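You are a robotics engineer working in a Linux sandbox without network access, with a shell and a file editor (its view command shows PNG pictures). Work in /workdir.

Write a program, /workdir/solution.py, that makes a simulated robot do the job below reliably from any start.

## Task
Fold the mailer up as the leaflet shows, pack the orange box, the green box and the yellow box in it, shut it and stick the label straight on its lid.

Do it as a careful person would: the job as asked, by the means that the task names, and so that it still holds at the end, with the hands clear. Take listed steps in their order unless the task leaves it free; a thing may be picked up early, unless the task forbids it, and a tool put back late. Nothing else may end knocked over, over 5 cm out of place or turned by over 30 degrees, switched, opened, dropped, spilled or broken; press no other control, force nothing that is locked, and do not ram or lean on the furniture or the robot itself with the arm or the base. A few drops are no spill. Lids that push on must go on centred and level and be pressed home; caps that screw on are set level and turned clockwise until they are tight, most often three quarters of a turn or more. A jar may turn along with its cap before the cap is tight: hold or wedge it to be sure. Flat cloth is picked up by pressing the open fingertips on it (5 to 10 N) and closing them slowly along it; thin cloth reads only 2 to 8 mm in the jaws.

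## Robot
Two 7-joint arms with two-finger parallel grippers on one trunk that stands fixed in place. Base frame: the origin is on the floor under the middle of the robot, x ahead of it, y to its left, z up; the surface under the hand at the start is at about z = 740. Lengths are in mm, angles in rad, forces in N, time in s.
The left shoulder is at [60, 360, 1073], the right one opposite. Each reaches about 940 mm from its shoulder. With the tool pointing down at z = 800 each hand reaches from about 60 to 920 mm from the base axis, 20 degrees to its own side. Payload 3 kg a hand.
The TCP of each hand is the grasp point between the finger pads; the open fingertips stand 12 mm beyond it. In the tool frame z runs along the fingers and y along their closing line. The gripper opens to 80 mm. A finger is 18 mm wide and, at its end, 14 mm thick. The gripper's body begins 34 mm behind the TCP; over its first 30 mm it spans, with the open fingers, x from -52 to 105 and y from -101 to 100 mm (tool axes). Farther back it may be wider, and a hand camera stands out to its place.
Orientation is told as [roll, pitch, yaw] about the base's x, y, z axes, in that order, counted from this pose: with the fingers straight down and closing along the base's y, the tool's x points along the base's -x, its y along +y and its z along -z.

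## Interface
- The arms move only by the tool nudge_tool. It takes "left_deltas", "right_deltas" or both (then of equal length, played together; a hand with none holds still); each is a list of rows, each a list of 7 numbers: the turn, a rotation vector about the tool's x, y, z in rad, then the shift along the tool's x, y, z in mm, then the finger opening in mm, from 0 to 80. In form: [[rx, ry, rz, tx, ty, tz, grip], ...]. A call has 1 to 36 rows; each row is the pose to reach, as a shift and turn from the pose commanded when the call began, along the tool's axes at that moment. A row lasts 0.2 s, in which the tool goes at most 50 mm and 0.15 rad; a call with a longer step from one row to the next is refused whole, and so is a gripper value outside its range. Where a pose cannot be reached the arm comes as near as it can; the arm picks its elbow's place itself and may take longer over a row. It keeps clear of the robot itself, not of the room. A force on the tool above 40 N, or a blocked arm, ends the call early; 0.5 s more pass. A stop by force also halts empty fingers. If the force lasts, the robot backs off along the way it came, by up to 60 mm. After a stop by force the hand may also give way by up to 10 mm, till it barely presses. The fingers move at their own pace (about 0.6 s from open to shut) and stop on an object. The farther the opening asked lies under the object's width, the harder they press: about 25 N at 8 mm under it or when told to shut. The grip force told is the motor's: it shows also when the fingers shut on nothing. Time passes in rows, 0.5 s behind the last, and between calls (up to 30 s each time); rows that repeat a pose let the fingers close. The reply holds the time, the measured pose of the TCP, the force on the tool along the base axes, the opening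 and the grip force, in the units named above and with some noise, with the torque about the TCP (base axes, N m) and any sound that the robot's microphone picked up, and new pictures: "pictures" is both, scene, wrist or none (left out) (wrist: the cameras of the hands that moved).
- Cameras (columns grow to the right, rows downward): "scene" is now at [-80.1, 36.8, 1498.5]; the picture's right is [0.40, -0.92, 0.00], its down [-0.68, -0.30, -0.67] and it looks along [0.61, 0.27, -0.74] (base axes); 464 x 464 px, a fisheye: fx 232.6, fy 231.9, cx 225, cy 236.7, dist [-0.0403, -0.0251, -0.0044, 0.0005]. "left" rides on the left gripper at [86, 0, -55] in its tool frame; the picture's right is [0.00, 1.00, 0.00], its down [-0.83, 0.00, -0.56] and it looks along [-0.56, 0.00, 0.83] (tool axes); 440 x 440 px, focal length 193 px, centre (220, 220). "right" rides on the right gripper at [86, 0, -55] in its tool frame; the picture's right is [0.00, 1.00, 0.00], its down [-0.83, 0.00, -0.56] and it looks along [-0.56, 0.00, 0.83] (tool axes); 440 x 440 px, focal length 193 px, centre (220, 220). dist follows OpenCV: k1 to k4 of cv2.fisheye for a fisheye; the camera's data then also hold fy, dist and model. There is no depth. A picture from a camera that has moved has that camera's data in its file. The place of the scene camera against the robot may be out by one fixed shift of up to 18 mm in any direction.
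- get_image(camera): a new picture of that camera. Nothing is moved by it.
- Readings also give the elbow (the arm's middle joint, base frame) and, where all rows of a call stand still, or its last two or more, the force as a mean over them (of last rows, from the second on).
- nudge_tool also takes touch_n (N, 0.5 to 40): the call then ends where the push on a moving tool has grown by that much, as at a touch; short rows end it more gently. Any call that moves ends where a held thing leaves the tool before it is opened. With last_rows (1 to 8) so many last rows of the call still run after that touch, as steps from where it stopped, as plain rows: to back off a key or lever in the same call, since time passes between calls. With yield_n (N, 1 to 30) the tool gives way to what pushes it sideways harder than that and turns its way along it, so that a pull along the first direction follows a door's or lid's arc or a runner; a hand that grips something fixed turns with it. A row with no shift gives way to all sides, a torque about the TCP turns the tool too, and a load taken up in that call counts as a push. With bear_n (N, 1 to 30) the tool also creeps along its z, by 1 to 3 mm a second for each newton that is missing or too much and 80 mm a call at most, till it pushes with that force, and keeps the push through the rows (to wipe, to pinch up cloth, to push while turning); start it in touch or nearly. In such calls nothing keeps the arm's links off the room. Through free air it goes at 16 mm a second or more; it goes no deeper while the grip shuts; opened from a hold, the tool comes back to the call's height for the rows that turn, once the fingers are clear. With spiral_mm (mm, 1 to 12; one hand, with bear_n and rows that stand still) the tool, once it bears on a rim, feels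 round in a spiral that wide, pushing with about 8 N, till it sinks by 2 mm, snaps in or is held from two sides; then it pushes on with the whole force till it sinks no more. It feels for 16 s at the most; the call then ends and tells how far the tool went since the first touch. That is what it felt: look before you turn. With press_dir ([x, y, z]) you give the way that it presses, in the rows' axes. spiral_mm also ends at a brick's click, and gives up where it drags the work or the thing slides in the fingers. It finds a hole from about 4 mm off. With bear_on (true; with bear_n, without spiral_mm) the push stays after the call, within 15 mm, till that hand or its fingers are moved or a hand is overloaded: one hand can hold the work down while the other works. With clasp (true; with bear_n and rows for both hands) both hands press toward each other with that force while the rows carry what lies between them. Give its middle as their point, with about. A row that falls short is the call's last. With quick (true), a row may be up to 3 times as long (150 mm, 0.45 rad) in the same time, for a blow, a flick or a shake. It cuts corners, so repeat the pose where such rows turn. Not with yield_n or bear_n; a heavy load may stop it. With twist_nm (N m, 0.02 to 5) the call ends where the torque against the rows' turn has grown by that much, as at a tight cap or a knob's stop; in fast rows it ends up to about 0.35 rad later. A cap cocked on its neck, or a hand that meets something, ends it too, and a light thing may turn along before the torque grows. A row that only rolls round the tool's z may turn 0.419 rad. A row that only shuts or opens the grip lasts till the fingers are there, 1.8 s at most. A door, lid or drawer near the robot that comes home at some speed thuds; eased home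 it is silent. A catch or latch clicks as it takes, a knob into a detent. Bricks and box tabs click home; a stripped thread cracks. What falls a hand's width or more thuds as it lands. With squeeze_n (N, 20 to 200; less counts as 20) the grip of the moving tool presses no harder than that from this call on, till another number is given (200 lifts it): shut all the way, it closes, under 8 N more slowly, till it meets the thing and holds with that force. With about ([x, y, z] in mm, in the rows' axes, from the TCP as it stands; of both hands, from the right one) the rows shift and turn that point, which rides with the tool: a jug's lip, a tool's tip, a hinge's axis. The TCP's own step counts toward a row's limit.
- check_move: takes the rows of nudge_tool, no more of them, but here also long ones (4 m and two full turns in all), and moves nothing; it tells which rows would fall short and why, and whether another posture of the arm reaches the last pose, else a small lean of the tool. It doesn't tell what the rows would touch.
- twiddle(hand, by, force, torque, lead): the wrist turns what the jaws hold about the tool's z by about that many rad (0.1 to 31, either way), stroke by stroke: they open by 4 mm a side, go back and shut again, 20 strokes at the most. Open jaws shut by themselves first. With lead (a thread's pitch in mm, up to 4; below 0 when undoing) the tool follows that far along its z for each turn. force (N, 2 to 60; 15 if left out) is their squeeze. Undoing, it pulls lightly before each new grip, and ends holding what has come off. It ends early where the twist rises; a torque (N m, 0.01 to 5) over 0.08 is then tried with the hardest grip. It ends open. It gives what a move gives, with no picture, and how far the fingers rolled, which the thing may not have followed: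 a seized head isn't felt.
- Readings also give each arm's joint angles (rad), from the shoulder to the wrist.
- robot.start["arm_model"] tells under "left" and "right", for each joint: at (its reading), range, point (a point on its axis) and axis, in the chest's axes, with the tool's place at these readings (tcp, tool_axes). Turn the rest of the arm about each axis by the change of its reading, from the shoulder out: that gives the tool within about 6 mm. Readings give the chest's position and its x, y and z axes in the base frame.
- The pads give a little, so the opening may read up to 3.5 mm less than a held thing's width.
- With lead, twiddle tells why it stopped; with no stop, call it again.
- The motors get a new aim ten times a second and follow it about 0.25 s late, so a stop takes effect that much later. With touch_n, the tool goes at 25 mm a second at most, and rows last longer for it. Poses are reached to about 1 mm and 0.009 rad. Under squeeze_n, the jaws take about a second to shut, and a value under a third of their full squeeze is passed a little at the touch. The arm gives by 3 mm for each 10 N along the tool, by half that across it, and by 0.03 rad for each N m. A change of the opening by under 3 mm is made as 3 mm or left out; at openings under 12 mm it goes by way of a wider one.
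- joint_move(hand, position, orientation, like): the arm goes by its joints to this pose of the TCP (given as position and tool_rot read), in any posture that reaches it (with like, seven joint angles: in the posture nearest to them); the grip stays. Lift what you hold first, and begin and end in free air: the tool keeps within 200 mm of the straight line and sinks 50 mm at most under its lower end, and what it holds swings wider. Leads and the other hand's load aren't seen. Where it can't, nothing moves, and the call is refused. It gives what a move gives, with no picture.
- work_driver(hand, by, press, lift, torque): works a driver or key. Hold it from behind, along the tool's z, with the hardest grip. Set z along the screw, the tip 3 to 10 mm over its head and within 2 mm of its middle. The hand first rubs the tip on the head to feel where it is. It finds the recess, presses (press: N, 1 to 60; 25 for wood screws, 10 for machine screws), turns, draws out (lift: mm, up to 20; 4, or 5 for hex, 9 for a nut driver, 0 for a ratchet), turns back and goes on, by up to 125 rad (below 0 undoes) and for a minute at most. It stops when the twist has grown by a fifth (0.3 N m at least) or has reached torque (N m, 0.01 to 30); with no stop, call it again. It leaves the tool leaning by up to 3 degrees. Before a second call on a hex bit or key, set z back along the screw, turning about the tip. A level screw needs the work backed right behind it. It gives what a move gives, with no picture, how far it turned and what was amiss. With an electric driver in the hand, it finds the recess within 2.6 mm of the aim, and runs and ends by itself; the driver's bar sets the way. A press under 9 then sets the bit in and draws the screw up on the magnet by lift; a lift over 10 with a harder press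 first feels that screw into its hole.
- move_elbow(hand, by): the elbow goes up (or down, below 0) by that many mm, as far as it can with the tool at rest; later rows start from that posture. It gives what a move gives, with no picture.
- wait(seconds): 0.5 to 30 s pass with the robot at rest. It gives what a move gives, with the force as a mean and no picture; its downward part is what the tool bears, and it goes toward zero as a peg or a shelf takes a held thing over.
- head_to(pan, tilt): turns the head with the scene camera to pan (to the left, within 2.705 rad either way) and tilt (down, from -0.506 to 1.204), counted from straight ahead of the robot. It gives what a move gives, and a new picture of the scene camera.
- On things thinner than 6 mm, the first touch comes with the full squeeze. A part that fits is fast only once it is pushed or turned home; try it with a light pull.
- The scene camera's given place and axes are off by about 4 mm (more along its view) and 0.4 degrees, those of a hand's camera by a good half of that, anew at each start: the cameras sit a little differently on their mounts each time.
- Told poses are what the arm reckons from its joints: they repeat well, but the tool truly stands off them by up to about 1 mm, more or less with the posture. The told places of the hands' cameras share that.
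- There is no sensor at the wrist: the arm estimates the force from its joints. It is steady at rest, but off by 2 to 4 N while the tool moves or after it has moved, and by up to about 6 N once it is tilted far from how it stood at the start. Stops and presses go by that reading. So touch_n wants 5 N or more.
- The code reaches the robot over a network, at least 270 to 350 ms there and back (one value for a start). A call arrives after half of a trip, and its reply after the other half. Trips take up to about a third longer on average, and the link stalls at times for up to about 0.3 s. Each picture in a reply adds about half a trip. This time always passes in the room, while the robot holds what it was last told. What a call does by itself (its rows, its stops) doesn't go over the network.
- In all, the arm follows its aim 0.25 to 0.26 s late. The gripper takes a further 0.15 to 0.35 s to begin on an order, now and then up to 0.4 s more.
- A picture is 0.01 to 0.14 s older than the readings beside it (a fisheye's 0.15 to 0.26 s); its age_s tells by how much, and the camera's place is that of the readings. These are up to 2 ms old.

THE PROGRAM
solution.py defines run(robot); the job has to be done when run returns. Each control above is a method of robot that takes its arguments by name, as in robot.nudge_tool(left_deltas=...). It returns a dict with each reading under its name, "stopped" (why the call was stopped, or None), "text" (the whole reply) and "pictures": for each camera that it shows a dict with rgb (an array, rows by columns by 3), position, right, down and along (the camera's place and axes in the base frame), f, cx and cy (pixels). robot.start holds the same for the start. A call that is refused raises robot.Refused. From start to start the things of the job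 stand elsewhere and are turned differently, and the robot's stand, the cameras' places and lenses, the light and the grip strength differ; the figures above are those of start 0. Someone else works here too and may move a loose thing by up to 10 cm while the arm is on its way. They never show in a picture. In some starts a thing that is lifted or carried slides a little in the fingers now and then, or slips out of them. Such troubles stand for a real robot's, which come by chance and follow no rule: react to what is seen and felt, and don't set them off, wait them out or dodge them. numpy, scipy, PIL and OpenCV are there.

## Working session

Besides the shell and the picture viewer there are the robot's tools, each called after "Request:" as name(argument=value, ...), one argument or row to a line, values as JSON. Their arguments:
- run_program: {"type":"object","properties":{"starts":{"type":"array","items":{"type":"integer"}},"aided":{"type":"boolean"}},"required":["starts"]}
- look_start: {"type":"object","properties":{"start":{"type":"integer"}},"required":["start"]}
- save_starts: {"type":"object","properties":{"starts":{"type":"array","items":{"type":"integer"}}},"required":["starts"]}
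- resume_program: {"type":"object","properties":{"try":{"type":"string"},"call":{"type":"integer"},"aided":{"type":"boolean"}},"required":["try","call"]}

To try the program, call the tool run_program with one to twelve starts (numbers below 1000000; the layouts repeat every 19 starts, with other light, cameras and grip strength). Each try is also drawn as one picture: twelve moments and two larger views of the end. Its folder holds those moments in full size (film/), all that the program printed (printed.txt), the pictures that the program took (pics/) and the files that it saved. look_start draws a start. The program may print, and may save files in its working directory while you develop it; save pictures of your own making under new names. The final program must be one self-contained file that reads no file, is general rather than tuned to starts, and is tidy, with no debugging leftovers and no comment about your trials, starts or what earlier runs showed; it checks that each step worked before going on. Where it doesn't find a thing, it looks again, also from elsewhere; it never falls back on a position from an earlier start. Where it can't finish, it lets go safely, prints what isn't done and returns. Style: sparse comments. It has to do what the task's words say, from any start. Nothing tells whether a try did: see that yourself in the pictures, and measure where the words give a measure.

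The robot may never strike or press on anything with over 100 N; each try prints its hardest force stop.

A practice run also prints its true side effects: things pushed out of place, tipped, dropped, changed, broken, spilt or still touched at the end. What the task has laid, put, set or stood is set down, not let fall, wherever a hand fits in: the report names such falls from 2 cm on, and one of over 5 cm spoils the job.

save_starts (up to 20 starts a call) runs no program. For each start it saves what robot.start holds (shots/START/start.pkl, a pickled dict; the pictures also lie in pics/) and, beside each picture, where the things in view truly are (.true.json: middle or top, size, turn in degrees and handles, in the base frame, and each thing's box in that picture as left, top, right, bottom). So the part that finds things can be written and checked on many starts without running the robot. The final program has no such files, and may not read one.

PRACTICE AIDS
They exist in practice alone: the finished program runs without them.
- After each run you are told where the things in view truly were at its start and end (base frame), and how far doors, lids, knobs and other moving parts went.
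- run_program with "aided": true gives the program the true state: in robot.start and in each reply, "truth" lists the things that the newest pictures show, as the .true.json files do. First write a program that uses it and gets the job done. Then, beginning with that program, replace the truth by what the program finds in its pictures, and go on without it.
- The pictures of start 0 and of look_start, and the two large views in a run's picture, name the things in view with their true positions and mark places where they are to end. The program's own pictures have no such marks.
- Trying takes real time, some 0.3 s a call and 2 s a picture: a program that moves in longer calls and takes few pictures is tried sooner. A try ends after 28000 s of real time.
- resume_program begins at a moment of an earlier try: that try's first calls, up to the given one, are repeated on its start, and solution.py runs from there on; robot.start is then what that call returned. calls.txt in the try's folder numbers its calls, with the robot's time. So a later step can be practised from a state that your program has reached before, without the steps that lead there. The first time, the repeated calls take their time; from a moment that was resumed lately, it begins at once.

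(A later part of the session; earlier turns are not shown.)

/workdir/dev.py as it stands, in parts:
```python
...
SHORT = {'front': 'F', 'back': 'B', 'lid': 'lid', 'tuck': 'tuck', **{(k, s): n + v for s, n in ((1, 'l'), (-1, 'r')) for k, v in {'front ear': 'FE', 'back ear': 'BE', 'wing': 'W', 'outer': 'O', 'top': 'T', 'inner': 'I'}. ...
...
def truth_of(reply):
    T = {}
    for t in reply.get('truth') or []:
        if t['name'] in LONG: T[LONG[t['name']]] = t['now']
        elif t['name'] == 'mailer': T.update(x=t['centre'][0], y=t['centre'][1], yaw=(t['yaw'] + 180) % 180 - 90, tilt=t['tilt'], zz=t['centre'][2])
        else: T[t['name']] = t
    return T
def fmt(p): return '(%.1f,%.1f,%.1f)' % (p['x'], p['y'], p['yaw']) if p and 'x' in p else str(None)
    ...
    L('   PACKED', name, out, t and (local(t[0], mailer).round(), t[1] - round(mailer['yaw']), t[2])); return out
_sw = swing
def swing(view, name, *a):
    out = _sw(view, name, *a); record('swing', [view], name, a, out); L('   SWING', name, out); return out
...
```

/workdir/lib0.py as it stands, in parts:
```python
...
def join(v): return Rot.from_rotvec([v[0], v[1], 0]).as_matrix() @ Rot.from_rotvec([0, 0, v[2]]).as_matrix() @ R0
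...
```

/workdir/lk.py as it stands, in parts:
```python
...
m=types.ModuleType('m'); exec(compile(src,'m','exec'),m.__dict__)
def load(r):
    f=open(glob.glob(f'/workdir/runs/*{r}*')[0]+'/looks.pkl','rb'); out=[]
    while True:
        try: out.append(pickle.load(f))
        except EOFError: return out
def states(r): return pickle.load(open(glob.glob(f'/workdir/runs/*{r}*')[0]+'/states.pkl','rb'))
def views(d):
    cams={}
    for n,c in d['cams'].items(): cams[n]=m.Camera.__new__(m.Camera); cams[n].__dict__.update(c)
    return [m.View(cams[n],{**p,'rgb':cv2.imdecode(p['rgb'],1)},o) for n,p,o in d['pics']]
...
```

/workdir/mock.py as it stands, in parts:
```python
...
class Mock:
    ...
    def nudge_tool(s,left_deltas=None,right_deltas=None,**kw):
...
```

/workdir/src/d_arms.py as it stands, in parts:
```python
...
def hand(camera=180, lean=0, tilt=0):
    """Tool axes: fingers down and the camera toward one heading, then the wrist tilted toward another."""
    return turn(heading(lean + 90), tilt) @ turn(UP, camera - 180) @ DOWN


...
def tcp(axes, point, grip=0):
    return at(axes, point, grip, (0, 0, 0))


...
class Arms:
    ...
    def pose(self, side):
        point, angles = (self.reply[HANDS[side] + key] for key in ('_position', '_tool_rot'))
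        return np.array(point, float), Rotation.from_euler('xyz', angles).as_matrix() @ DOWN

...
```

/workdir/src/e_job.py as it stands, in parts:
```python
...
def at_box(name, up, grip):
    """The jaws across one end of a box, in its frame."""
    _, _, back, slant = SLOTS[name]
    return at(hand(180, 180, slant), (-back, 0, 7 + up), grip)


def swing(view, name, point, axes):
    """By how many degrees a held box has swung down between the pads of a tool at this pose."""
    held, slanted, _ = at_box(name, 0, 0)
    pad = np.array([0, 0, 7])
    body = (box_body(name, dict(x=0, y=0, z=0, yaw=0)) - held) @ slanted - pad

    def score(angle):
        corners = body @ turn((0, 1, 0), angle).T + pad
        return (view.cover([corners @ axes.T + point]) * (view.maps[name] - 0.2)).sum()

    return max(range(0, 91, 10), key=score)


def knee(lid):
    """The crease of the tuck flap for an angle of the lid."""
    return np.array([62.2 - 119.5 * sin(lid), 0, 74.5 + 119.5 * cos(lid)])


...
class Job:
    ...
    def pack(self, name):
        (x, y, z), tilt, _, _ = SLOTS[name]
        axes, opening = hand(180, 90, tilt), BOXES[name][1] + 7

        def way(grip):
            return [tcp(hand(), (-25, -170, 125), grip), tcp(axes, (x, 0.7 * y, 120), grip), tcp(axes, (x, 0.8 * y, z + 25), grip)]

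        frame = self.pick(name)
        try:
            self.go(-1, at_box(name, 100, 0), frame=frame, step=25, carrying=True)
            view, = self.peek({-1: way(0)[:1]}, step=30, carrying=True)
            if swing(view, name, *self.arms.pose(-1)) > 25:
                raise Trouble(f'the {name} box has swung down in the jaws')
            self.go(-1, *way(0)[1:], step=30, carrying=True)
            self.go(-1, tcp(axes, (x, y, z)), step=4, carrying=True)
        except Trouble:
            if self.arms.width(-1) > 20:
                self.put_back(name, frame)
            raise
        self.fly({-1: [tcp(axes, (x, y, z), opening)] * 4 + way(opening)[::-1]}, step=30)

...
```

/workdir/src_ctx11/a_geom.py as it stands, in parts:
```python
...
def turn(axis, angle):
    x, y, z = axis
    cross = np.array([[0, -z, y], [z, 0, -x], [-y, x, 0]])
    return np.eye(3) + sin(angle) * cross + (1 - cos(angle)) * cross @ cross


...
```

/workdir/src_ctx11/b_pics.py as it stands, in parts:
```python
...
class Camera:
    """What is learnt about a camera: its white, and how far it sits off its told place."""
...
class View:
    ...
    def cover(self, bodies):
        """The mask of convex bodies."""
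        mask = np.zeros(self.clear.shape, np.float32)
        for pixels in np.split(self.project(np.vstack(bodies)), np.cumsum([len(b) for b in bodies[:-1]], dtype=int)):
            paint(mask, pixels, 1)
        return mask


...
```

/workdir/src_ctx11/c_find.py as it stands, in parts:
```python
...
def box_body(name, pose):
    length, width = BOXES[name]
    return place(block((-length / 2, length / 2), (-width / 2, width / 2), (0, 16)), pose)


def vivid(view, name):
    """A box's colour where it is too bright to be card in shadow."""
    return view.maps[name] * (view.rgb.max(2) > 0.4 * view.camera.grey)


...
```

```bash
cd /workdir && cat > t_sw2.py <<'E'
import cv2,numpy as np,json
from lk import m,load,views,show,states
def outl(v,name,point,axes,angle):
    held,sl,_=m.at_box(name,0,0); pad=np.array([0,0,7])
    body=(m.box_body(name,dict(x=0,y=0,z=0,yaw=0))-held)@sl-pad
    return v.cover([(body@m.turn((0,1,0),angle).T+pad)@axes.T+point])
def stats(v,name,point,axes):
    c0=cv2.dilate(outl(v,name,point,axes,0),np.ones((13,13)))
    col=m.vivid(v,name)
    out=[]
    for a in (-30,30,45,60,90):
        r=outl(v,name,point,axes,a)*(1-c0)*v.clear
        out.append('%d:%.2f/%d'%(a,(r*col).sum()/max(r.sum(),1),r.sum()))
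    return ' '.join(out)
ims=[]
def draw(v,name,p,a,t):
    im=v.picture['rgb'].copy()
    for ang,c in ((0,(255,0,255)),(30,(0,255,255)),(60,(0,0,255))):
        k=outl(v,name,p,a,ang); im[(cv2.dilate(k,np.ones((3,3)))-k)>0]=c
    im=cv2.resize(im[140:400,90:350],(330,330)); cv2.putText(im,t,(5,20),0,0.6,(255,0,0),2); ims.append(im)
st=states('094_start3'); cams=list(st.values())[0]['cams']
cam=m.Camera.__new__(m.Camera); cam.__dict__.update(cams['right'])
CA=np.array([(0, 1, 0), (-0.828, 0, -0.561), (-0.561, 0, 0.828)])
for i in range(270,281):
    j=json.load(open(f'runs/094_start3/pics/{i}_right.json')); j['rgb']=cv2.imread(f'runs/094_start3/pics/{i}_right.png')[...,::-1]
    v=m.View(cam,j,36)
    axes=v.axes.T@CA; point=v.centre-axes@np.array([86,0,-55])
    print(i,stats(v,'yellow',point,axes))
    if i in (272,273,274,276): draw(v,'yellow',point,axes,str(i))
for r in ('095_start9','095_start6','095_start13','095_start14','095_start3','095_start11'):
    seen=set()
    for d in load(r):
        if d['kind']=='swing':
            v,=views(d); name,a,o=d['args']
            if name in seen: continue
            seen.add(name); print(r,name,stats(v,name,*a))
            if r in('095_start6',) or (r=='095_start9'): draw(v,name,*a,r[4:])
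while len(ims)%4: ims.append(ims[0]*0)
cv2.imwrite('v/a.png',np.vstack([np.hstack(ims[i:i+4]) for i in range(0,len(ims),4)])[...,::-1])
E
python3 t_sw2.py
```

```text
270 -30:0.00/2293 30:0.00/78 45:0.00/990 60:0.00/1926 90:0.00/3794
271 -30:0.00/2292 30:0.00/78 45:0.00/992 60:0.00/1926 90:0.00/3795
272 -30:0.00/2293 30:0.00/78 45:0.00/990 60:0.00/1926 90:0.00/3794
273 -30:0.00/2293 30:1.00/78 45:1.00/991 60:0.78/1926 90:0.40/3795
274 -30:0.00/2293 30:1.00/78 45:1.00/990 60:0.79/1926 90:0.40/3794
275 -30:0.00/2292 30:1.00/78 45:1.00/990 60:0.79/1925 90:0.40/3794
276 -30:0.00/2292 30:1.00/78 45:1.00/991 60:0.80/1925 90:0.41/3794
277 -30:0.00/2293 30:1.00/102 45:1.00/991 60:0.81/1926 90:0.41/3794
278 -30:0.00/2293 30:1.00/78 45:1.00/991 60:0.80/1925 90:0.41/3795
279 -30:0.00/2293 30:1.00/78 45:1.00/990 60:0.82/1926 90:0.43/3794
280 -30:0.00/2293 30:1.00/78 45:1.00/992 60:0.82/1926 90:0.42/3794
095_start9 orange -30:0.00/1767 30:0.00/0 45:0.00/53 60:0.00/1224 90:0.00/4041
095_start6 orange -30:0.00/1459 30:0.00/0 45:0.00/56 60:0.00/1339 90:0.00/4362
095_start6 green -30:0.00/1721 30:0.00/0 45:0.00/0 60:0.00/949 90:0.00/3234
095_start6 yellow -30:0.00/2030 30:0.00/0 45:0.00/849 60:0.00/1746 90:0.00/3470
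095_start13 orange -30:0.00/1540 30:0.00/0 45:0.00/72 60:0.00/1334 90:0.00/4191
095_start13 green -30:0.00/1789 30:0.00/0 45:0.00/0 60:0.00/917 90:0.00/3059
095_start13 yellow -30:0.00/2070 30:0.00/0 45:0.00/804 60:0.00/1648 90:0.00/3295
095_start14 orange -30:0.00/1437 30:0.00/0 45:0.00/110 60:0.00/1310 90:0.00/4186
095_start14 green -30:0.00/1686 30:0.00/0 45:0.00/0 60:0.00/939 90:0.00/3105
095_start14 yellow -30:0.00/2047 30:0.00/0 45:0.00/833 60:0.00/1717 90:0.00/3338
095_start3 orange -30:0.00/1047 30:0.00/0 45:0.00/175 60:0.00/1587 90:0.00/4740
095_start3 green -30:0.00/1366 30:0.00/0 45:0.00/0 60:0.00/1118 90:0.00/3435
095_start3 yellow -30:0.00/2248 30:0.00/102 45:0.00/995 60:0.00/1936 90:0.00/3827
095_start11 orange -30:0.00/1865 30:0.00/0 45:0.00/0 60:0.00/1070 90:0.00/3825
095_start11 green -30:0.00/2174 30:0.00/0 45:0.00/0 60:0.00/752 90:0.00/2779
095_start11 yellow -30:0.00/1837 30:0.00/0 45:0.00/637 60:0.00/1449 90:0.00/3010
```

View /workdir/v/a.png

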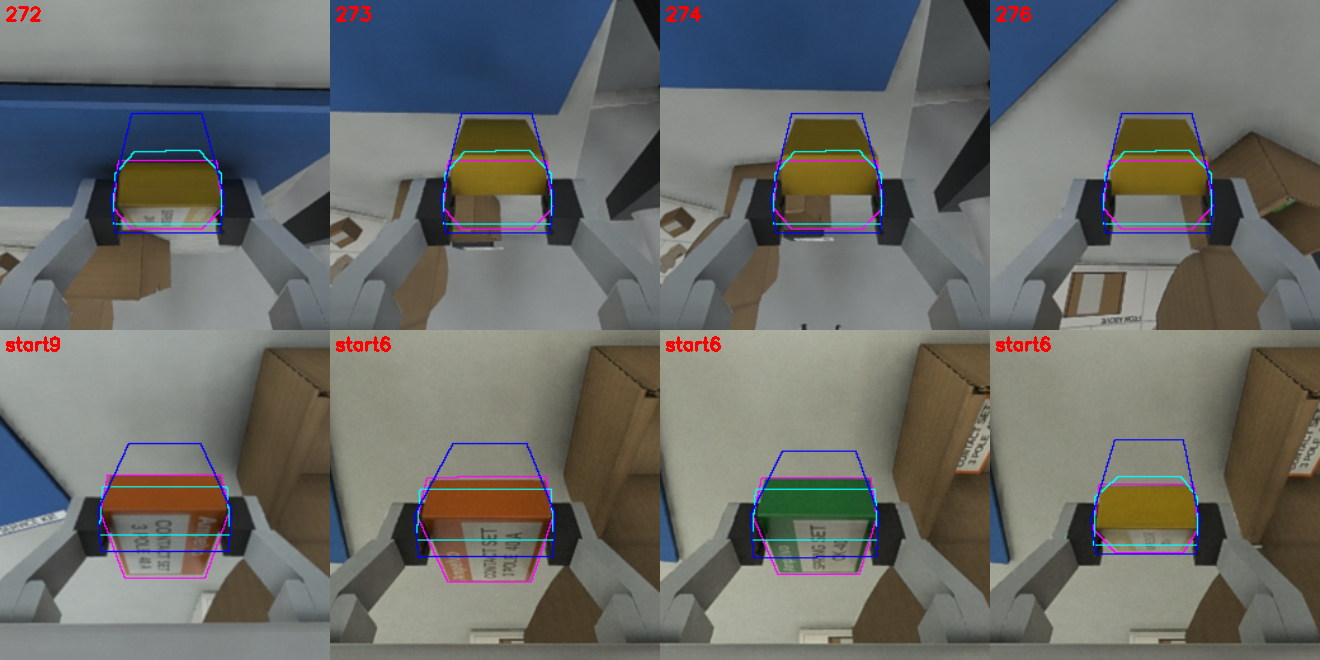

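```bash
cd /workdir && python3 - <<'E'
p='src/e_job.py'; s=open(p).read()
a=s.index('def swing(view'); b=s.index('def knee(lid)')
s=s[:a]+'''def hanging(view, name, point, axes):
    """Whether a box has swung down between the pads of a tool at this pose."""
    held, slanted, _ = at_box(name, 0, 0)
    pad = np.array([0, 0, 7])
    body = (box_body(name, dict(x=0, y=0, z=0, yaw=0)) - held) @ slanted - pad
    level, swung = (view.cover([(body @ turn((0, 1, 0), angle).T + pad) @ axes.T + point]) for angle in (0, 60))
    beyond = swung * (1 - cv2.dilate(level, np.ones((13, 13)))) * view.clear
    return (beyond * vivid(view, name)).sum() > 0.15 * beyond.sum()


'''+s[b:]
s=s.replace("if swing(view, name, *self.arms.pose(-1)) > 25:","if hanging(view, name, *self.arms.pose(-1)):")
s=s.replace("[tcp(hand(), (-25, -170, 125), grip), tcp(axes, (x, 0.7 * y, 120), grip)","[tcp(hand(), (-25, -170, 138), grip), tcp(axes, (x, 0.7 * y, 135), grip)")
open(p,'w').write(s)
p='dev.py'; s=open(p).read()
s=s.replace("_sw = swing\ndef swing(","_sw = hanging\ndef hanging(")
open(p,'w').write(s)
E
sed -n '/^== 6/,$p' runs/095_start5/log.txt | cut -c1-210 | head -90
```

```text
== 6 fold in the left ears call 80
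   ROOM left ears now -25 best (416.6,40.0,0.0) 8
81 t=310 drag:894  l[10] e=-0.0,0.7,0.1 w=35.8 r[10] e=-2.2,-0.4,0.4 w=80.1 
82 t=313 drag:895  l[10] e=-0.4,-0.1,-0.3 w=2.8 g=28 
83 t=316 drag:896  l[9] e=-0.2,0.3,0.0 w=2.8 g=28 
84 t=318 drag:899  l[3] e=-0.2,0.3,-0.1 w=13.7 
85 t=321 drag:900  l[10] e=-0.4,0.4,-0.5 w=29.7 
86 t=323 drag:901  l[8] e=-0.6,0.7,-0.3 w=29.7 
87 t=326 overview:791  l[7] e=-0.9,0.4,-0.1 w=80.1 r[7] e=-0.7,-0.5,0.0 w=80.1 
   SEEN (420.8,40.9,0.1) true (421.0,40.0,0.0) tilt 0 ov=0.96 F=91/? B=60/? lid=-12/? lFE=-23/-23 rFE=91/88 rBE=91/89 rW=29/28 cpu 0.6
   ROOM left ears now 6 best (416.6,40.0,0.0) 8
88 t=332 press:735  r[7] e=-1.3,0.1,0.6 w=80.1 
89 t=334 press:736  r[8] e=0.3,0.0,6.7 w=79.8 rF=-6,-2,20 
90 t=335 press:738  r[2] e=0.3,0.0,8.5 w=79.8 rF=-7,-2,26 
91 t=342 fold_ears:1019  l[27] e=-0.7,-0.6,0.8 w=80.1 rF=-7,-1,26 
92 t=344 fold_ears:1020  l[8] e=0.2,0.6,-0.9 w=80.1 rF=-6,-2,26 
93 t=348 fold_ears:1022  l[14] e=-0.1,1.7,-0.3 w=44.0 rF=-6,-2,26 
94 t=352 fold_ears:1023  l[15] e=-0.5,0.8,0.3 w=0.0 rF=-6,-1,26 
95 t=356 fold_ears:1024  l[16] e=0.2,1.3,-0.0 w=0.0 rF=-5,-1,26 
96 t=358 fold_ears:1025  l[7] e=0.0,1.1,-0.7 w=48.4 rF=-5,-1,26 
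97 t=360 fold_ears:1026  l[6] e=0.3,0.9,-0.3 w=44.2 rF=-3,-2,26 
98 t=364 fold_ears:1027  l[12] e=-0.2,2.4,-0.7 w=75.6 rF=-3,-2,26 
99 t=365 fold_ears:1029  l[2] e=0.4,0.8,-0.4 w=75.6 lF=4,1,0 rF=-3,-2,26 
100 t=371 fold_ears:1030  rF=-3,-2,26 
101 t=372 fold_ears:1029  l[4] e=-0.3,1.6,-0.0 w=75.3 rF=-3,-2,26 
102 t=378 fold_ears:1030  rF=-3,-2,26 
103 t=381 fold_ears:1031  l[10] e=-0.0,0.3,0.1 w=50.4 rF=-3,-3,26 
104 t=383 let_go:756  r[5] e=-0.3,-0.2,-0.7 w=80.1 
105 t=390 overview:791  l[29] e=0.8,-0.3,-0.1 w=80.1 r[29] e=0.6,-0.1,0.6 w=80.1 
   SEEN (424.7,41.1,-0.5) true (427.0,40.0,0.0) tilt 18 ov=0.93 F=86/? B=8/? lid=-12/? lFE=85/91 lBE=60/57 rFE=91/88 rBE=89/89 rW=28/? cpu 2.6
   ROOM left ears now 4 best (416.6,40.0,0.0) 8
106 t=397 drag:894  l[9] e=0.0,-0.6,0.0 w=35.8 r[9] e=-1.0,0.1,-0.4 w=80.1 
107 t=399 drag:895  l[9] e=0.1,-0.1,-0.3 w=2.8 g=28 
108 t=401 drag:896  l[3] e=-0.4,0.1,0.0 w=2.8 g=28 
109 t=402 drag:899  l[3] e=-0.4,0.1,0.0 w=13.7 
110 t=406 drag:900  l[10] e=-0.4,0.8,-0.4 w=29.7 
111 t=408 drag:901  l[8] e=-0.5,0.9,0.5 w=29.7 
112 t=410 overview:791  l[7] e=0.5,0.6,-1.1 w=80.1 r[7] e=0.1,0.4,-0.3 w=80.1 
   SEEN (393.4,40.6,1.9) true (400.0,40.0,2.0) tilt 29 ov=0.90 F=98/? B=8/? lid=-12/? lFE=85/91 lBE=60/57 rFE=91/88 rBE=89/89 rW=28/? cpu 0.5
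   ROOM left ears now 2 best (416.6,40.0,0.0) 8
113 t=415 drag:894  l[9] e=0.1,-0.4,0.3 w=35.8 r[9] e=0.6,-0.5,0.8 w=80.1 
114 t=419 drag:895  l[10] e=-0.1,0.4,-0.5 w=0.0 
115 t=421 drag:896  l[4] e=-0.3,0.9,-0.8 w=0.0 
116 t=423 drag:899  l[3] e=-0.3,0.9,-0.8 w=14.0 
117 t=426 drag:900  l[10] e=-0.6,1.2,-0.5 w=30.0 
118 t=428 drag:901  l[8] e=-1.1,1.6,-0.2 w=30.0 
119 t=431 overview:791  l[7] e=0.8,0.5,0.0 w=80.1 r[7] e=-1.0,0.9,-1.4 w=80.1 
   SEEN (450.9,39.6,-6.0) true (457.0,38.0,-6.0) tilt 27 ov=0.90 F=104/90 B=8/? lid=-11/? lFE=85/91 lBE=59/? rFE=91/88 rBE=89/89 rW=28/? cpu 0.4
   ROOM left ears now -13 best (416.6,40.0,0.0) 8
120 t=435 drag:894  l[8] e=-0.1,-0.1,-0.4 w=35.8 r[8] e=0.7,-0.1,-0.1 w=80.1 
121 t=439 drag:895  l[9] e=0.1,-0.0,0.2 w=0.0 
122 t=441 drag:896  l[6] e=0.4,0.4,0.2 w=0.0 
123 t=442 drag:899  l[3] e=0.5,0.4,0.2 w=14.0 
124 t=446 drag:900  l[10] e=0.2,0.4,-0.1 w=30.0 
125 t=448 drag:901  l[8] e=-0.6,0.6,0.1 w=30.0 
126 t=450 overview:791  l[7] e=0.8,0.1,0.3 w=79.5 r[7] e=0.1,-0.3,0.2 w=80.1 
   NOT SEEN span None true (484.0,31.0,-13.0) F=90 lFE=91 rFE=88 rBE=89
   SEEN (478.9,34.1,-13.2) true (484.0,31.0,-13.0) tilt 26 ov=0.88 F=104/90 B=7/? lid=-10/? lFE=85/91 lBE=58/? rFE=91/88 rBE=88/89 rW=28/? cpu 1.5
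127 t=455 press:735  r[7] e=-0.4,0.1,0.4 w=80.1 
128 t=458 press:736  r[8] e=0.7,0.2,6.7 w=79.8 rF=-7,-1,20 
129 t=459 press:738  r[2] e=0.7,0.2,8.5 w=79.8 rF=-7,-3,25 
130 t=465 fold_ears:1019  l[25] e=1.0,-1.3,0.3 w=79.5 rF=-7,-2,26 
131 t=467 fold_ears:1020  l[8] e=-0.6,0.3,-0.4 w=79.5 rF=-6,-2,25 
132 t=471 fold_ears:1022  l[14] e=-0.3,0.6,-0.5 w=43.4 rF=-7,-2,25 
133 t=473 fold_ears:1023  l[15] e=117.9,51.9,-0.3 w=27.4 g=3 STOP stopped in row 7 (left hand): the force on the tool passed its limit at 40 N (the readings
   WITHDRAW stopped in row 7 (left hand): the force on the tool passed i attempt:1352 <lambda>:1397 fold_ears:1023 go:713 both:710 move:559
134 t=477 withdraw:775  l[13] e=-0.1,-5.1,-0.7 w=40.9 lF=3,-11,-1 
135 t=480 withdraw:775  lF=3,-10,-3 r[13] e=0.7,-0.0,-0.6 w=80.1 
136 t=486 overview:791  l[27] e=0.7,4.2,1.0 w=80.1 r[27] e=0.7,0.1,-1.0 w=80.1 
   SEEN (487.0,38.0,-14.0) true (491.0,35.0,-14.0) tilt 24 ov=0.89 F=102/90 B=7/? lid=-10/? lFE=85/91 lBE=86/? rFE=91/88 rBE=88/89 rW=28/? cpu 2.0
   ROOM left ears now -18 best (416.6,40.0,0.0) 8
137 t=494 drag:894  l[8] e=0.2,-0.4,0.2 w=35.8 r[8] e=0.5,0.6,-0.3 w=80.1 
138 t=497 drag:895  l[10] e=-0.3,-0.2,-0.5 w=0.0 
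139 t=500 drag:896  l[10] e=0.1,0.0,-0.3 w=0.0 
140 t=502 drag:899  l[3] e=0.2,0.0,-0.3 w=14.0 
141 t=505 drag:900  l[10] e=-0.4,0.4,-0.6 w=30.0 
142 t=507 drag:901  l[8] e=-0.7,-0.6,-0.3 w=30.0 
143 t=510 overview:791  l[7] e=0.8,0.3,-0.3 w=79.8 r[7] e=-0.2,0.2,0.3 w=80.1 
   NOT SEEN span None true (519.0,29.0,-21.0) F=90 lFE=91 rFE=88 rBE=89
   NOT SEEN span (250, 350) true (519.0,29.0,-21.0) F=90 lFE=91 rFE=88 rBE=89
144 t=514 overview:791  l[5] e=-0.5,-0.3,0.3 w=79.8 r[5] e=0.6,-0.5,-0.2 w=80.1 
   NOT SEEN span None true (519.0,29.0,-21.0) F=90 lFE=91 rFE=88 rBE=89
   NOT SEEN span (250, 350) true (519.0,29.0,-21.0) F=90 lFE=91 rFE=88 rBE=89
145 t=534 overview:791  l[5] e=0.5,0.5,-0.3 w=79.8 r[5] e=-0.4,1.2,0.4 w=80.1 
   NOT SEEN span None true (519.0,29.0,-21.0) lFE=91 rFE=88 rBE=89
   NOT SEEN span (250, 350) true (519.0,29.0,-21.0) lFE=91 rFE=88 rBE=89
   WITHDRAW the mailer cannot be made out attempt:1351 make_room:884 look:808
146 t=552 overview:791  l[5] e=-0.3,-0.5,0.0 w=79.8 r[5] e=-0.1,-0.3,-0.8 w=80.1 
   NOT SEEN span None true (519.0,29.0,-21.0) F=90 lFE=91 rFE=88 rBE=89
   NOT SEEN span (250, 350) true (519.0,29.0,-21.0) F=90 lFE=91 rFE=88 rBE=89
```

```bash
cd /workdir && for r in runs/09[2-5]_start*; do echo -n "$(basename $r): "; awk '/^== 4/,/^== 8/' $r/log.txt | grep -E "SEEN|^==" | sed -E 's/^== ([0-9]+).*/[\1]/; s/.*tilt ([0-9]+).* (B=[^ ]+) (lid=[^ ]+)?.*/t\1 \2 \3/' | tr '\n' ' ' | cut -c1-260; echo; done; sed -n '/^== 4/,/^== 6/p' runs/095_start5/log.txt | cut -c1-200
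```

```text
092_start1: [4] t0 B=72/? lid=-24/-23 t0 B=67/? lid=-24/? t0 B=74/? lid=-28/-27 t0 B=71/? lid=-30/? t0 B=74/? lid=-27/-27 t0 B=70/? lid=-29/? t0 B=74/? lid=-28/-27 

092_start12: [4]    NOT SEEN span None true (470.0,-113.0,14.0) lBE=-7 rFE=-25 rBE=-7 rW=29 t0 B=86/?  [5] t0 B=80/?  t0 B=61/?  [6] t0 B=63/?  t0 B=62/?  [7] t0 B=87/? lid=-3/-0 [8] 

092_start2: [4]    SEEN (447.0,-0.2,0.2) true (447.0,-1.0,0.0) tilt 0 ov=0.96 F=91/? lFE=-20/-20 rFE=-21/-20 rW=28/? cpu 0.3    SEEN (448.0,-0.4,0.1) true (448.0,-1.0,0.0) tilt 0 ov=0.96 F=91/? lFE=-20/-20 rFE=-22/-20 rW=28/? cpu 1.8 t0 B=72/? lid=-23/-22 t0 B=68/? lid=-2

092_start3: [4] t0 B=73/? lid=-23/-22 t0 B=69/? lid=-23/? t0 B=73/? lid=-24/-24 t0 B=73/? lid=-25/-25 t0 B=69/? lid=-27/? t0 B=74/? lid=-24/-24 

093_start1: [4]    SEEN (434.9,78.6,0.2) true (435.0,79.0,0.0) tilt 0 ov=0.97 F=91/? lFE=-23/-24 rFE=-25/-24 rW=21/? cpu 0.3 t0 B=83/?  [5] t0 B=59/?  [6] t0 B=60/?  [7] t0 B=84/?  [8] 

093_start2: [4]    SEEN (437.5,5.1,0.0) true (437.0,5.0,0.0) tilt 0 ov=0.96 F=91/? lFE=-20/-20 rFE=-22/-20 rW=25/? cpu 0.3 t0 B=84/? lid=-3/-2 [5] t0 B=60/? lid=-3/? [6] t0 B=65/? lid=-4/? t0 B=60/? lid=-4/? [7] t0 B=84/? lid=-3/-2 [8] 

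093_start3: [4] t0 B=82/? lid=-3/-3 [5] t0 B=59/? lid=-4/? [6] t0 B=63/? lid=-4/? t0 B=59/? lid=-5/? [7] t0 B=83/? lid=-4/-3 [8] 

093_start4: [4] t0 B=84/?  [5] t0 B=81/?  t0 B=60/?  [6] t0 B=63/?  t0 B=61/?  [7] t0 B=85/?  [8] 

094_start3: 
095_start10: [4] t0 B=85/?  [5] t0 B=61/?  [6] t0 B=65/?  t0 B=61/?  [7] t0 B=87/?  [8] 

095_start11: [4] t0 B=83/?  [5] t0 B=80/?  t0 B=59/?  [6] t0 B=64/?  t0 B=60/?  [7] t0 B=84/?  [8] 

095_start13: [4] t0 B=85/?  [5] t0 B=61/?  [6] t0 B=64/?  t0 B=61/?  [7] t0 B=87/?  [8] 

095_start14: [4] t0 B=85/?  [5] t0 B=60/?  [6] t0 B=65/?  t0 B=61/?  [7] t0 B=87/?  [8] 

095_start3: [4] t0 B=85/?  [5] t0 B=60/?  [6] t0 B=64/?  t0 B=61/?  [7] t0 B=86/?  [8] 

095_start5: [4] t0 B=79/? lid=-10/-9 [5] t0 B=75/? lid=-11/-10 t0 B=56/? lid=-11/? [6] t0 B=60/? lid=-12/? t18 B=8/? lid=-12/? t29 B=8/? lid=-12/? t27 B=8/? lid=-11/?    NOT SEEN span None true (484.0,31.0,-13.0) F=90 lFE=91 rFE=88 rBE=89 t26 B=7/? lid=-10/? t24 B=7/? lid

095_start6: [4] t0 B=86/?  [5] t0 B=61/?  [6] t0 B=62/?  [7] t0 B=87/?  [8] 

095_start9: [4] t0 B=85/?  [5] t0 B=81/?  t0 B=61/?  [6] t0 B=64/?  t0 B=61/?  [7] t0 B=87/?  [8] 

== 4 raise the back wall call 37
   ROOM back now 11 best (456.6,75.0,0.0) 18
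38 t=147 lift_back:978  l[27] e=-0.6,-0.3,0.2 w=80.1 r[27] e=-0.3,1.0,0.4 w=0.0 
39 t=149 lift_back:979  l[5] e=-0.2,0.1,-0.1 w=80.1 r[5] e=-0.4,1.5,-0.8 w=0.0 
40 t=152 lift_back:980  l[11] e=-0.2,0.0,7.9 w=80.1 lF=-6,5,22 r[11] e=-0.2,-0.2,1.3 w=0.0 
41 t=157 lift_back:982  lF=-3,4,20 r[17] e=-0.5,-1.3,0.4 w=0.0 rF=-1,-5,-0 
42 t=162 lift_back:983  lF=-3,4,21 r[25] e=1.3,-1.2,1.8 w=0.0 
43 t=165 lift_back:984  lF=-3,4,21 r[9] e=-0.1,-0.4,1.3 w=0.0 
44 t=167 lift_back:986  l[4] e=-0.6,-0.3,-1.1 w=80.1 
45 t=171 press:735  l[17] e=1.4,1.0,1.6 w=80.1 
46 t=173 press:736  l[8] e=-0.2,0.0,7.3 w=80.1 lF=-3,-3,20 
47 t=175 press:738  l[2] e=-0.2,0.0,9.3 w=80.1 lF=-4,-3,26 
48 t=176 lift_back:988  lF=-4,-3,26 r[3] e=-0.8,0.2,-0.4 w=0.0 
49 t=178 raise_back:997  lF=-4,-3,25 r[3] e=0.2,0.5,0.1 w=0.0 
50 t=186 raise_back:998  lF=-3,1,26 r[36] e=3.3,-2.3,0.5 w=0.0 rF=5,-7,2 
51 t=187 raise_back:998  lF=-3,2,26 r[2] e=2.8,-2.4,1.1 w=0.0 rF=5,-7,3 
52 t=208 raise_back:999  lF=-3,2,26 rF=4,-6,2 
53 t=212 raise_back:1000  lF=-2,2,26 r[15] e=-0.7,0.1,-0.4 w=0.0 
54 t=214 let_go:756  l[5] e=-0.3,-0.5,0.0 w=80.1 
55 t=220 overview:791  l[28] e=-0.2,-0.0,0.5 w=80.1 r[28] e=0.4,0.4,-0.2 w=80.1 
   SEEN (462.3,74.4,-2.4) true (462.0,73.0,-2.0) tilt 0 ov=0.96 F=91/? B=79/? lid=-10/-9 lFE=-24/-23 rFE=-24/? rW=28/29 cpu 1.1
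== 5 fold in the right ears call 55
   ROOM right ears now -24 best (416.6,100.0,0.0) 8
56 t=226 drag:894  l[9] e=0.4,0.4,-0.9 w=36.4 r[9] e=-0.4,-0.4,-0.3 w=80.1 
57 t=229 drag:895  l[9] e=-0.5,0.9,-0.1 w=2.5 g=28 
58 t=232 drag:896  l[8] e=-0.8,0.1,0.2 w=2.5 g=28 
59 t=234 drag:899  l[3] e=-0.6,1.2,0.0 w=13.7 
60 t=237 drag:900  l[10] e=-0.3,0.7,-0.4 w=29.7 
61 t=239 drag:901  l[8] e=-0.5,0.2,-0.1 w=29.7 
62 t=242 overview:791  l[7] e=0.9,0.1,0.0 w=80.1 r[7] e=0.3,0.8,-1.2 w=80.1 
   SEEN (414.8,100.4,-0.2) true (415.0,99.0,0.0) tilt 0 ov=0.96 F=88/? B=75/? lid=-11/-10 lFE=-24/-23 rFE=-24/-23 rW=28/29 cpu 0.5
   ROOM right ears now 7 best (416.6,100.0,0.0) 8
63 t=247 press:735  l[7] e=0.5,1.4,-0.1 w=80.1 
64 t=249 press:736  l[7] e=0.1,0.7,6.9 w=80.1 lF=-3,1,22 
65 t=250 press:738  l[1] e=0.1,0.7,8.2 w=80.1 lF=-4,0,26 
66 t=256 fold_ears:1019  lF=-3,0,25 r[27] e=-0.6,-0.3,-0.1 w=80.1 
67 t=258 fold_ears:1020  lF=-3,0,26 r[8] e=0.7,-0.7,-0.2 w=80.1 
68 t=262 fold_ears:1022  lF=-3,0,26 r[14] e=1.0,-0.5,0.2 w=43.7 
69 t=266 fold_ears:1023  lF=-3,0,26 r[15] e=0.6,0.7,0.4 w=0.0 
70 t=270 fold_ears:1024  lF=-3,-0,26 r[16] e=1.1,-0.4,0.2 w=0.0 
71 t=272 fold_ears:1025  lF=-2,-1,25 r[7] e=0.7,-0.0,0.4 w=47.6 
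72 t=275 fold_ears:1026  lF=-3,0,25 r[6] e=1.1,-0.4,0.4 w=43.7 
73 t=278 fold_ears:1027  lF=-3,0,25 r[12] e=1.3,-1.6,0.4 w=75.9 rF=-1,-5,1 
74 t=279 fold_ears:1029  lF=-3,0,26 r[2] e=2.1,-0.2,0.6 w=75.9 
75 t=285 fold_ears:1030  lF=-3,0,25 
76 t=287 fold_ears:1029  lF=-2,0,25 r[4] e=-0.4,-0.6,-0.0 w=75.3 
77 t=293 fold_ears:1030  lF=-2,0,25 
78 t=296 fold_ears:1031  lF=-2,0,24 r[10] e=0.6,0.2,0.9 w=50.4 
79 t=297 let_go:756  l[5] e=-0.8,-0.2,0.4 w=80.1 
80 t=304 overview:791  l[29] e=0.9,-1.4,-0.4 w=80.1 r[29] e=0.3,0.8,-0.2 w=80.1 
   SEEN (416.2,99.1,0.4) true (416.0,99.0,1.0) tilt 0 ov=0.97 F=78/? B=56/? lid=-11/? lFE=-24/-23 rFE=91/88 rBE=92/89 rW=29/28 cpu 0.9
== 6 fold in the left ears call 80
```

```bash
cd /workdir && cat lt.sh; python3 build.py from=095_start5:4 stop=5 dense=lift_back,raise_back split=6 keys=B,lid,rW,lW,F; grep -h "raise_back:99[89]" runs/095_start{3,6,9,10,11,13,14}/log.txt | cut -c1-120
```

```text
#!/bin/bash
d=$(ls -d /workdir/runs/* | tail -1); sed 's/ t=[0-9]* \([a-z]\)[a-z_]*:[0-9]*/ \1/; s/ tilt 0//; s/ STOP stopped in row [0-9]* ([a-z ]*): the \([a-z]*\).*/ STOP-\1/; s/ w=0.0//; s/\[[0-9]*\]//g; s/\.0\([,)]\)/\1/g; s/ e=-\?[01]\.\?[0-9]\?,-\?[01]\.\?[0-9]\?,-\?[01]\.[0-9]//g' $d/log.txt | awk '/^ +T/ {print; next} /^ +[A-Z]|^==/ {print "\n" $0; next} {printf "%s |", $0}' | sed 's/  */ /g' | grep -v '^$' | cut -c1-${1:-230}
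resume 095_start5 call 37 raise the back wall
50 t=186 raise_back:998  lF=-6,-0,26 r[36] e=2.5,1.3,2.3 w=0.0 rF=2,4,1 
51 t=188 raise_back:998  lF=-6,-1,25 r[2] e=3.8,1.4,4.3 w=0.0 rF=5,2,3 
52 t=209 raise_back:999  lF=-5,-1,25 
41 t=158 raise_back:998  lF=-5,1,25 r[36] e=1.4,-0.5,2.8 w=0.0 rF=2,-2,7 
42 t=159 raise_back:998  lF=-4,1,25 r[2] e=2.5,-0.3,4.4 w=0.0 rF=5,-3,9 
43 t=180 raise_back:999  lF=-4,1,25 rF=3,-3,7 
50 t=186 raise_back:998  lF=-7,-1,26 r[36] e=2.2,-0.1,1.3 w=0.0 rF=4,-0,5 
51 t=188 raise_back:998  lF=-7,-1,26 r[2] e=3.4,0.2,3.1 w=0.0 rF=5,1,9 
52 t=208 raise_back:999  lF=-6,-1,25 rF=3,0,6 
41 t=159 raise_back:998  lF=-7,0,27 r[36] e=1.4,0.2,1.9 w=0.0 
42 t=160 raise_back:998  lF=-6,0,27 r[2] e=2.9,0.8,4.1 w=0.0 rF=5,2,7 
43 t=181 raise_back:999  lF=-5,0,27 rF=2,1,4 
41 t=159 raise_back:998  lF=-7,1,23 r[36] e=2.4,-0.2,1.4 w=0.0 rF=2,-3,5 
42 t=160 raise_back:998  lF=-7,1,24 r[2] e=3.6,0.0,3.3 w=0.0 rF=5,-2,9 
43 t=181 raise_back:999  lF=-7,1,23 rF=3,-2,6 
41 t=154 raise_back:998  lF=-4,1,25 r[36] e=2.6,0.6,1.5 w=0.0 rF=4,2,5 
42 t=155 raise_back:998  lF=-4,1,25 r[2] e=3.4,1.0,3.3 w=0.0 rF=4,3,11 
43 t=176 raise_back:999  lF=-3,0,25 rF=2,2,7 
41 t=154 raise_back:998  lF=-1,-0,24 r[36] e=1.2,-0.5,2.1 w=0.0 rF=2,1,10 
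42 t=155 raise_back:998  lF=-1,0,25 r[2] e=2.3,-0.5,3.9 w=0.0 rF=4,1,14 
43 t=176 raise_back:999  lF=-1,-0,24 rF=2,-0,12 
```

Request:
resume_program(
  try="095_start5",
  call=37,
  aided=true,
)

```text
start 5: the program ran to its end; ended at 252 s after 40 calls; force stops 0; side effects: none; picture: runs/096_start5/film.png
truly, at the start (base frame, mm): mailer middle [454.0, 56.0, 741.0], turned -129.0 degrees; orange box middle [655.0, -367.0, 756.0], turned 61.0 degrees; mailer inside top [458.0, 53.0, 743.0], turned -129.0 degrees; green box middle [584.0, -322.0, 756.0], turned 54.0 degrees; yellow box middle [512.0, -278.0, 756.0], turned 60.0 degrees; label middle [552.0, 417.0, 815.0], turned -109.0 degrees; mailer right lid wing middle [533.0, -156.0, 741.0], turned to 0.0 degrees (shut 90.0, open 0.0); mailer right back ear middle [452.0, -100.0, 741.0], turned to 0.0 degrees (shut 90.0, open 0.0); mailer left wall top middle [565.0, 192.0, 741.0], turned to 0.0 degrees (shut 90.0, open 0.0); mailer left outer wall middle [540.0, 161.0, 741.0], turned to 0.0 degrees (shut 90.0, open 0.0); mailer left back ear middle [607.0, 90.0, 741.0], turned to 0.0 degrees (shut 90.0, open 0.0); mailer left inner wall middle [589.0, 222.0, 741.0], turned to 0.0 degrees (shut 90.0, open 0.0); service kit board middle [583.0, -322.0, 744.0], turned 58.0 degrees; mailer right inner wall middle [319.0, -110.0, 741.0], turned to 0.0 degrees (shut 90.0, open 0.0); mailer right wall top middle [344.0, -80.0, 741.0], turned to 0.0 degrees (shut 90.0, open 0.0); mailer left front ear middle [457.0, 212.0, 741.0], turned to -0.0 degrees (shut 90.0, open 0.0)
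truly, at the end (base frame, mm): mailer middle [471.0, 72.0, 741.0], turned -90.0 degrees; orange box middle [655.0, -367.0, 756.0], turned 61.0 degrees; mailer inside top [475.0, 72.0, 743.0], turned -90.0 degrees; green box middle [584.0, -322.0, 756.0], turned 54.0 degrees; yellow box middle [512.0, -278.0, 756.0], turned 60.0 degrees; label middle [552.0, 417.0, 815.0], turned -109.0 degrees; mailer right lid wing middle [528.0, -38.0, 875.0], turned to 32.5 degrees (shut 90.0, open 0.0); mailer left lid wing middle [542.0, 186.0, 874.0], turned to 0.8 degrees (shut 90.0, open 0.0); mailer tuck flap middle [550.0, 72.0, 966.0], turned to -1.1 degrees (shut 90.0, open 0.0); mailer left back ear middle [539.0, 194.0, 776.0], turned to -7.5 degrees (shut 90.0, open 0.0); mailer right back ear middle [539.0, -50.0, 776.0], turned to -7.7 degrees (shut 90.0, open 0.0); mailer lid middle [543.0, 72.0, 874.0], turned to 1.4 degrees (shut 90.0, open 0.0); mailer left front ear middle [395.0, 192.0, 775.0], turned to -23.3 degrees (shut 90.0, open 0.0); mailer right front ear middle [395.0, -48.0, 775.0], turned to -23.3 degrees (shut 90.0, open 0.0); mailer left inner wall middle [471.0, 286.0, 742.0], turned to 0.8 degrees (shut 90.0, open 0.0); mailer right inner wall middle [471.0, -142.0, 742.0], turned to -0.0 degrees (shut 90.0, open 0.0)
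truly, parts that move: mailer right lid wing turns from 90 (shut) to 0 (open) degrees: 0 at the start, 0 to 60.4 on the way, 32.5 at the end; mailer right back ear turns from 90 (shut) to 0 (open) degrees: 0 at the start, -19.2 to 0.1 on the way, -7.7 at the end; mailer left wall top turns from 90 (shut) to 0 (open) degrees: 0 at the start, -1 to 0.5 on the way, -0.9 at the end; mailer left outer wall turns from 90 (shut) to 0 (open) degrees: 0 at the start, 0 to 1.3 on the way, -0 at the end; mailer left back ear turns from 90 (shut) to 0 (open) degrees: 0 at the start, -18.8 to 1.4 on the way, -7.5 at the end; mailer left inner wall turns from 90 (shut) to 0 (open) degrees: 0 at the start, 0 to 1.4 on the way, 0.8 at the end; mailer right inner wall turns from 90 (shut) to 0 (open) degrees: 0 at the start, 0 to 0 on the way, -0 at the end; mailer right wall top turns from 90 (shut) to 0 (open) degrees: 0 at the start, 0 to 0 on the way, -0 at the end
stopped before fold in the right ears
```

```bash
cd /workdir && ./lt.sh 200; sed -n '/^== 4/,/^== 5/p' runs/095_start5/log.txt | head -3 | cut -c1-150;  sed -n '/^== 3/,/^== 4/p' runs/095_start5/log.txt | grep SEEN
```

```text
== 4 raise the back wall call 37
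 ROOM back now 11 best (456.6,75,0) 18
38 l l w=80.1 r | T (470,72,0)
39 l l w=80.1 r | T (470,72,0) F=89.6 rW=19.6
40 l l w=80.1 r | T (470,72,0) F=89.6 rW=19.6
41 l l w=80.1 r | T (470,72,0) F=89.6 rW=19.6
42 l l w=80.1 r | T (470,72,0) F=89.6 rW=19.6
43 l l w=80.1 r | T (470,72,0) F=89.6 rW=19.6
44 l l e=-0,0.4,3.0 w=79.8 lF=-1,2,8 r | T (470,72,0) F=89.6 rW=19.6
45 l l e=0.4,0.4,7.8 w=79.8 lF=-2,5,21 r | T (470,72,0) F=89.6 rW=22.3
46 l lF=-2,5,20 r | T (471,72,0) F=89.6 rW=43.2
47 l lF=-2,5,21 r | T (471,72,0) F=89.6 rW=46.1
48 l lF=-2,6,20 r e=0.1,-2,-1.0 rF=-1,-5,-0 | T (471,72,0) F=89.6 B=4.1 rW=50.2
49 l lF=-2,6,21 r | T (471,72,0) F=89.6 B=24.1 lid=5.3 rW=52.7
50 l lF=-1,6,20 r rF=1,-4,-2 | T (471,72,0) F=89.6 B=47.7 lid=5.5 rW=55.4
51 l lF=-2,5,20 r | T (471,72,0) F=89.6 B=71.6 lid=4.9 rW=57.1
52 l lF=-1,5,20 r | T (471,72,0) F=89.6 B=95.6 lid=4.3 rW=59.0
53 l lF=-1,6,20 r | T (471,72,0) F=89.6 B=99.9 rW=60.4
54 l lF=-2,5,20 r | T (471,72,0) F=89.6 B=55.8 rW=35.7
55 l lF=-2,5,21 r | T (471,72,0) F=89.6 B=43.0 rW=32.3
56 l l w=80.1 | T (471,72,0) F=89.6 B=42.9 rW=32.3
57 p l w=80.1 | T (471,72,0) F=89.6 B=42.9 rW=32.3
58 p l w=80.1 | T (471,72,0) B=42.9 rW=32.3
59 p l w=80.1 | T (471,72,0) B=42.9 rW=32.3
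60 p l e=0.1,0.4,4.5 w=79.8 lF=-1,-1,11 | T (471,72,0) B=42.8 rW=32.3
61 p l e=0.1,0.4,7.1 w=79.8 lF=-3,-2,20 | T (471,72,0) B=42.8 rW=32.3
62 p l e=0.1,0.4,9.0 w=79.8 lF=-4,-2,26 | T (471,72,0) B=42.8 rW=32.3
63 l lF=-4,-1,26 r | T (471,72,0) rW=32.3
64 r lF=-4,-2,26 r | T (471,72,0) rW=32.3
65 r lF=-4,-2,26 r | T (471,72,0) B=38.5 rW=32.1
66 r lF=-4,-2,26 r | T (471,72,0) B=51.8 rW=34.5
67 r lF=-4,-2,26 r | T (471,72,0) tilt 1 B=75.2 rW=32.5
68 r lF=-3,-2,25 r | T (471,72,0) tilt 3 B=101.0 rW=32.6
69 r lF=-3,-2,26 r | T (471,72,0) B=123.1 rW=32.5
70 r lF=-3,-2,27 r rF=1,1,6 | T (471,72,0) B=138.4 lid=5.7 rW=32.5
71 r lF=-3,-2,26 r e=2.8,0.8,3.4 rF=6,1,10 | T (471,72,0) B=142.1 lid=8.0 rW=26.4
72 r lF=-2,-2,26 rF=3,1,8 |73 r lF=-3,-2,26 r | T (471,72,0) B=106.4 rW=35.4
74 r lF=-2,-3,26 r | T (471,72,0) B=84.8 rW=32.5
75 r lF=-3,-1,26 r | T (471,72,0) rW=32.5
76 l l w=80.1 | T (471,72,0) rW=32.5
77 o l w=80.1 r w=80.1 |
 SEEN (470.8,71.3,-0.1) true (471,72,0) ov=0.95 F=86/? B=86/? lFE=-24/-23 lBE=-10/-8 rFE=-24/-23 rBE=-9/-8 rW=30/32 cpu 0.9
== 4 raise the back wall call 37
   ROOM back now 11 best (456.6,75.0,0.0) 18
38 t=147 lift_back:978  l[27] e=-0.6,-0.3,0.2 w=80.1 r[27] e=-0.3,1.0,0.4 w=0.0 
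   SEEN (470.4,74.4,-0.2) true (470.0,74.0,0.0) tilt 0 ov=0.96 F=91/? lFE=-24/-23 rFE=-23/-23 cpu 0.4
   SEEN (470.3,71.6,-0.4) true (470.0,72.0,0.0) tilt 0 ov=0.96 F=91/? lFE=-24/-23 rFE=-23/-23 rW=19/? cpu 0.7
```

```bash
cd /workdir && cat > snap.py <<'E'

def run(robot):
    import numpy as np
    rep = robot.nudge_tool(left_deltas=[[0,0,0,0,0,0,robot.start['left_width'] if robot.start['left_grip_force']<3 else 0]], pictures='both') if False else robot.get_image(camera='scene')
    T = truth_of(rep)
    for c in ('left', 'right'): T.update(truth_of(robot.get_image(camera=c)))
    print(fmt(T), 'tilt', T.get('tilt'), *['%s=%.1f' % (n, T[k]) for k, n in SHORT.items() if abs(T.get(k, 0)) > 2.5])
E
python3 build.py x=snap.py
```

```text
(no output)
```

Request:
resume_program(
  try="095_start5",
  call=51,
  aided=true,
)

```text
start 5: the program ran to its end; ended at 189 s after 3 calls; force stops 0; side effects: sk box lid is still touched; sk box left inner is still touched; picture: runs/097_start5/film.png
truly, at the start (base frame, mm): mailer middle [454.0, 56.0, 741.0], turned -129.0 degrees; orange box middle [655.0, -367.0, 756.0], turned 61.0 degrees; mailer inside top [458.0, 53.0, 743.0], turned -129.0 degrees; green box middle [584.0, -322.0, 756.0], turned 54.0 degrees; yellow box middle [512.0, -278.0, 756.0], turned 60.0 degrees; label middle [552.0, 417.0, 815.0], turned -109.0 degrees; mailer right lid wing middle [533.0, -156.0, 741.0], turned to 0.0 degrees (shut 90.0, open 0.0); mailer right back ear middle [452.0, -100.0, 741.0], turned to 0.0 degrees (shut 90.0, open 0.0); mailer left wall top middle [565.0, 192.0, 741.0], turned to 0.0 degrees (shut 90.0, open 0.0); mailer left outer wall middle [540.0, 161.0, 741.0], turned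 to 0.0 degrees (shut 90.0, open 0.0); mailer left back ear middle [607.0, 90.0, 741.0], turned to 0.0 degrees (shut 90.0, open 0.0); mailer left inner wall middle [589.0, 222.0, 741.0], turned to 0.0 degrees (shut 90.0, open 0.0); service kit board middle [583.0, -322.0, 744.0], turned 58.0 degrees; mailer right inner wall middle [319.0, -110.0, 741.0], turned to 0.0 degrees (shut 90.0, open 0.0); mailer right wall top middle [344.0, -80.0, 741.0], turned to 0.0 degrees (shut 90.0, open 0.0); mailer left front ear middle [457.0, 212.0, 741.0], turned to -0.0 degrees (shut 90.0, open 0.0)
truly, at the end (base frame, mm): mailer middle [461.0, 73.0, 742.0], turned -93.0 degrees; orange box middle [655.0, -367.0, 756.0], turned 61.0 degrees; mailer inside top [465.0, 73.0, 743.0], turned -93.0 degrees; green box middle [584.0, -322.0, 756.0], turned 54.0 degrees; yellow box middle [512.0, -278.0, 756.0], turned 60.0 degrees; label middle [552.0, 417.0, 815.0], turned -109.0 degrees; mailer left wall top middle [470.0, 248.0, 741.0], turned to -1.0 degrees (shut 90.0, open 0.0); mailer left inner wall middle [472.0, 287.0, 741.0], turned to 1.1 degrees (shut 90.0, open 0.0); mailer left outer wall middle [468.0, 208.0, 742.0], turned to -0.0 degrees (shut 90.0, open 0.0); mailer right back ear middle [492.0, -51.0, 767.0], turned to -8.2 degrees (shut 90.0, open 0.0); mailer left back ear middle [504.0, 194.0, 767.0], turned to -8.3 degrees (shut 90.0, open 0.0); mailer right lid wing middle [411.0, -36.0, 824.0], turned to 25.7 degrees (shut 90.0, open 0.0); mailer right outer wall middle [454.0, -61.0, 742.0], turned to 0.0 degrees (shut 90.0, open 0.0); mailer back wall middle [494.0, 72.0, 765.0], turned to 140.1 degrees (shut 90.0, open 0.0); mailer lid middle [425.0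, 75.0, 832.0], turned to -6.8 degrees (shut 90.0, open 0.0); mailer left front ear middle [394.0, 197.0, 777.0], turned to -23.3 degrees (shut 90.0, open 0.0)
truly, parts that move: mailer right lid wing turns from 90 (shut) to 0 (open) degrees: 0 at the start, 0 to 56.9 on the way, 25.7 at the end; mailer right back ear turns from 90 (shut) to 0 (open) degrees: 0 at the start, -8.2 to 0.1 on the way, -8.2 at the end; mailer left wall top turns from 90 (shut) to 0 (open) degrees: 0 at the start, -1 to 0 on the way, -1 at the end; mailer left outer wall turns from 90 (shut) to 0 (open) degrees: 0 at the start, 0 to 1.8 on the way, -0 at the end; mailer left back ear turns from 90 (shut) to 0 (open) degrees: 0 at the start, -8.3 to 1.2 on the way, -8.3 at the end; mailer left inner wall turns from 90 (shut) to 0 (open) degrees: 0 at the start, 0 to 1.1 on the way, 1.1 at the end; mailer right inner wall turns from 90 (shut) to 0 (open) degrees: 0 at the start, 0 to 0 on the way, -0 at the end; mailer right wall top turns from 90 (shut) to 0 (open) degrees: 0 at the start, 0 to 0 on the way, 0 at the end
(461.0,73.0,-3.0) tilt 0 B=140.1 lid=-6.8 lFE=-23.3 lBE=-8.2 rBE=-8.2 rW=25.7
```

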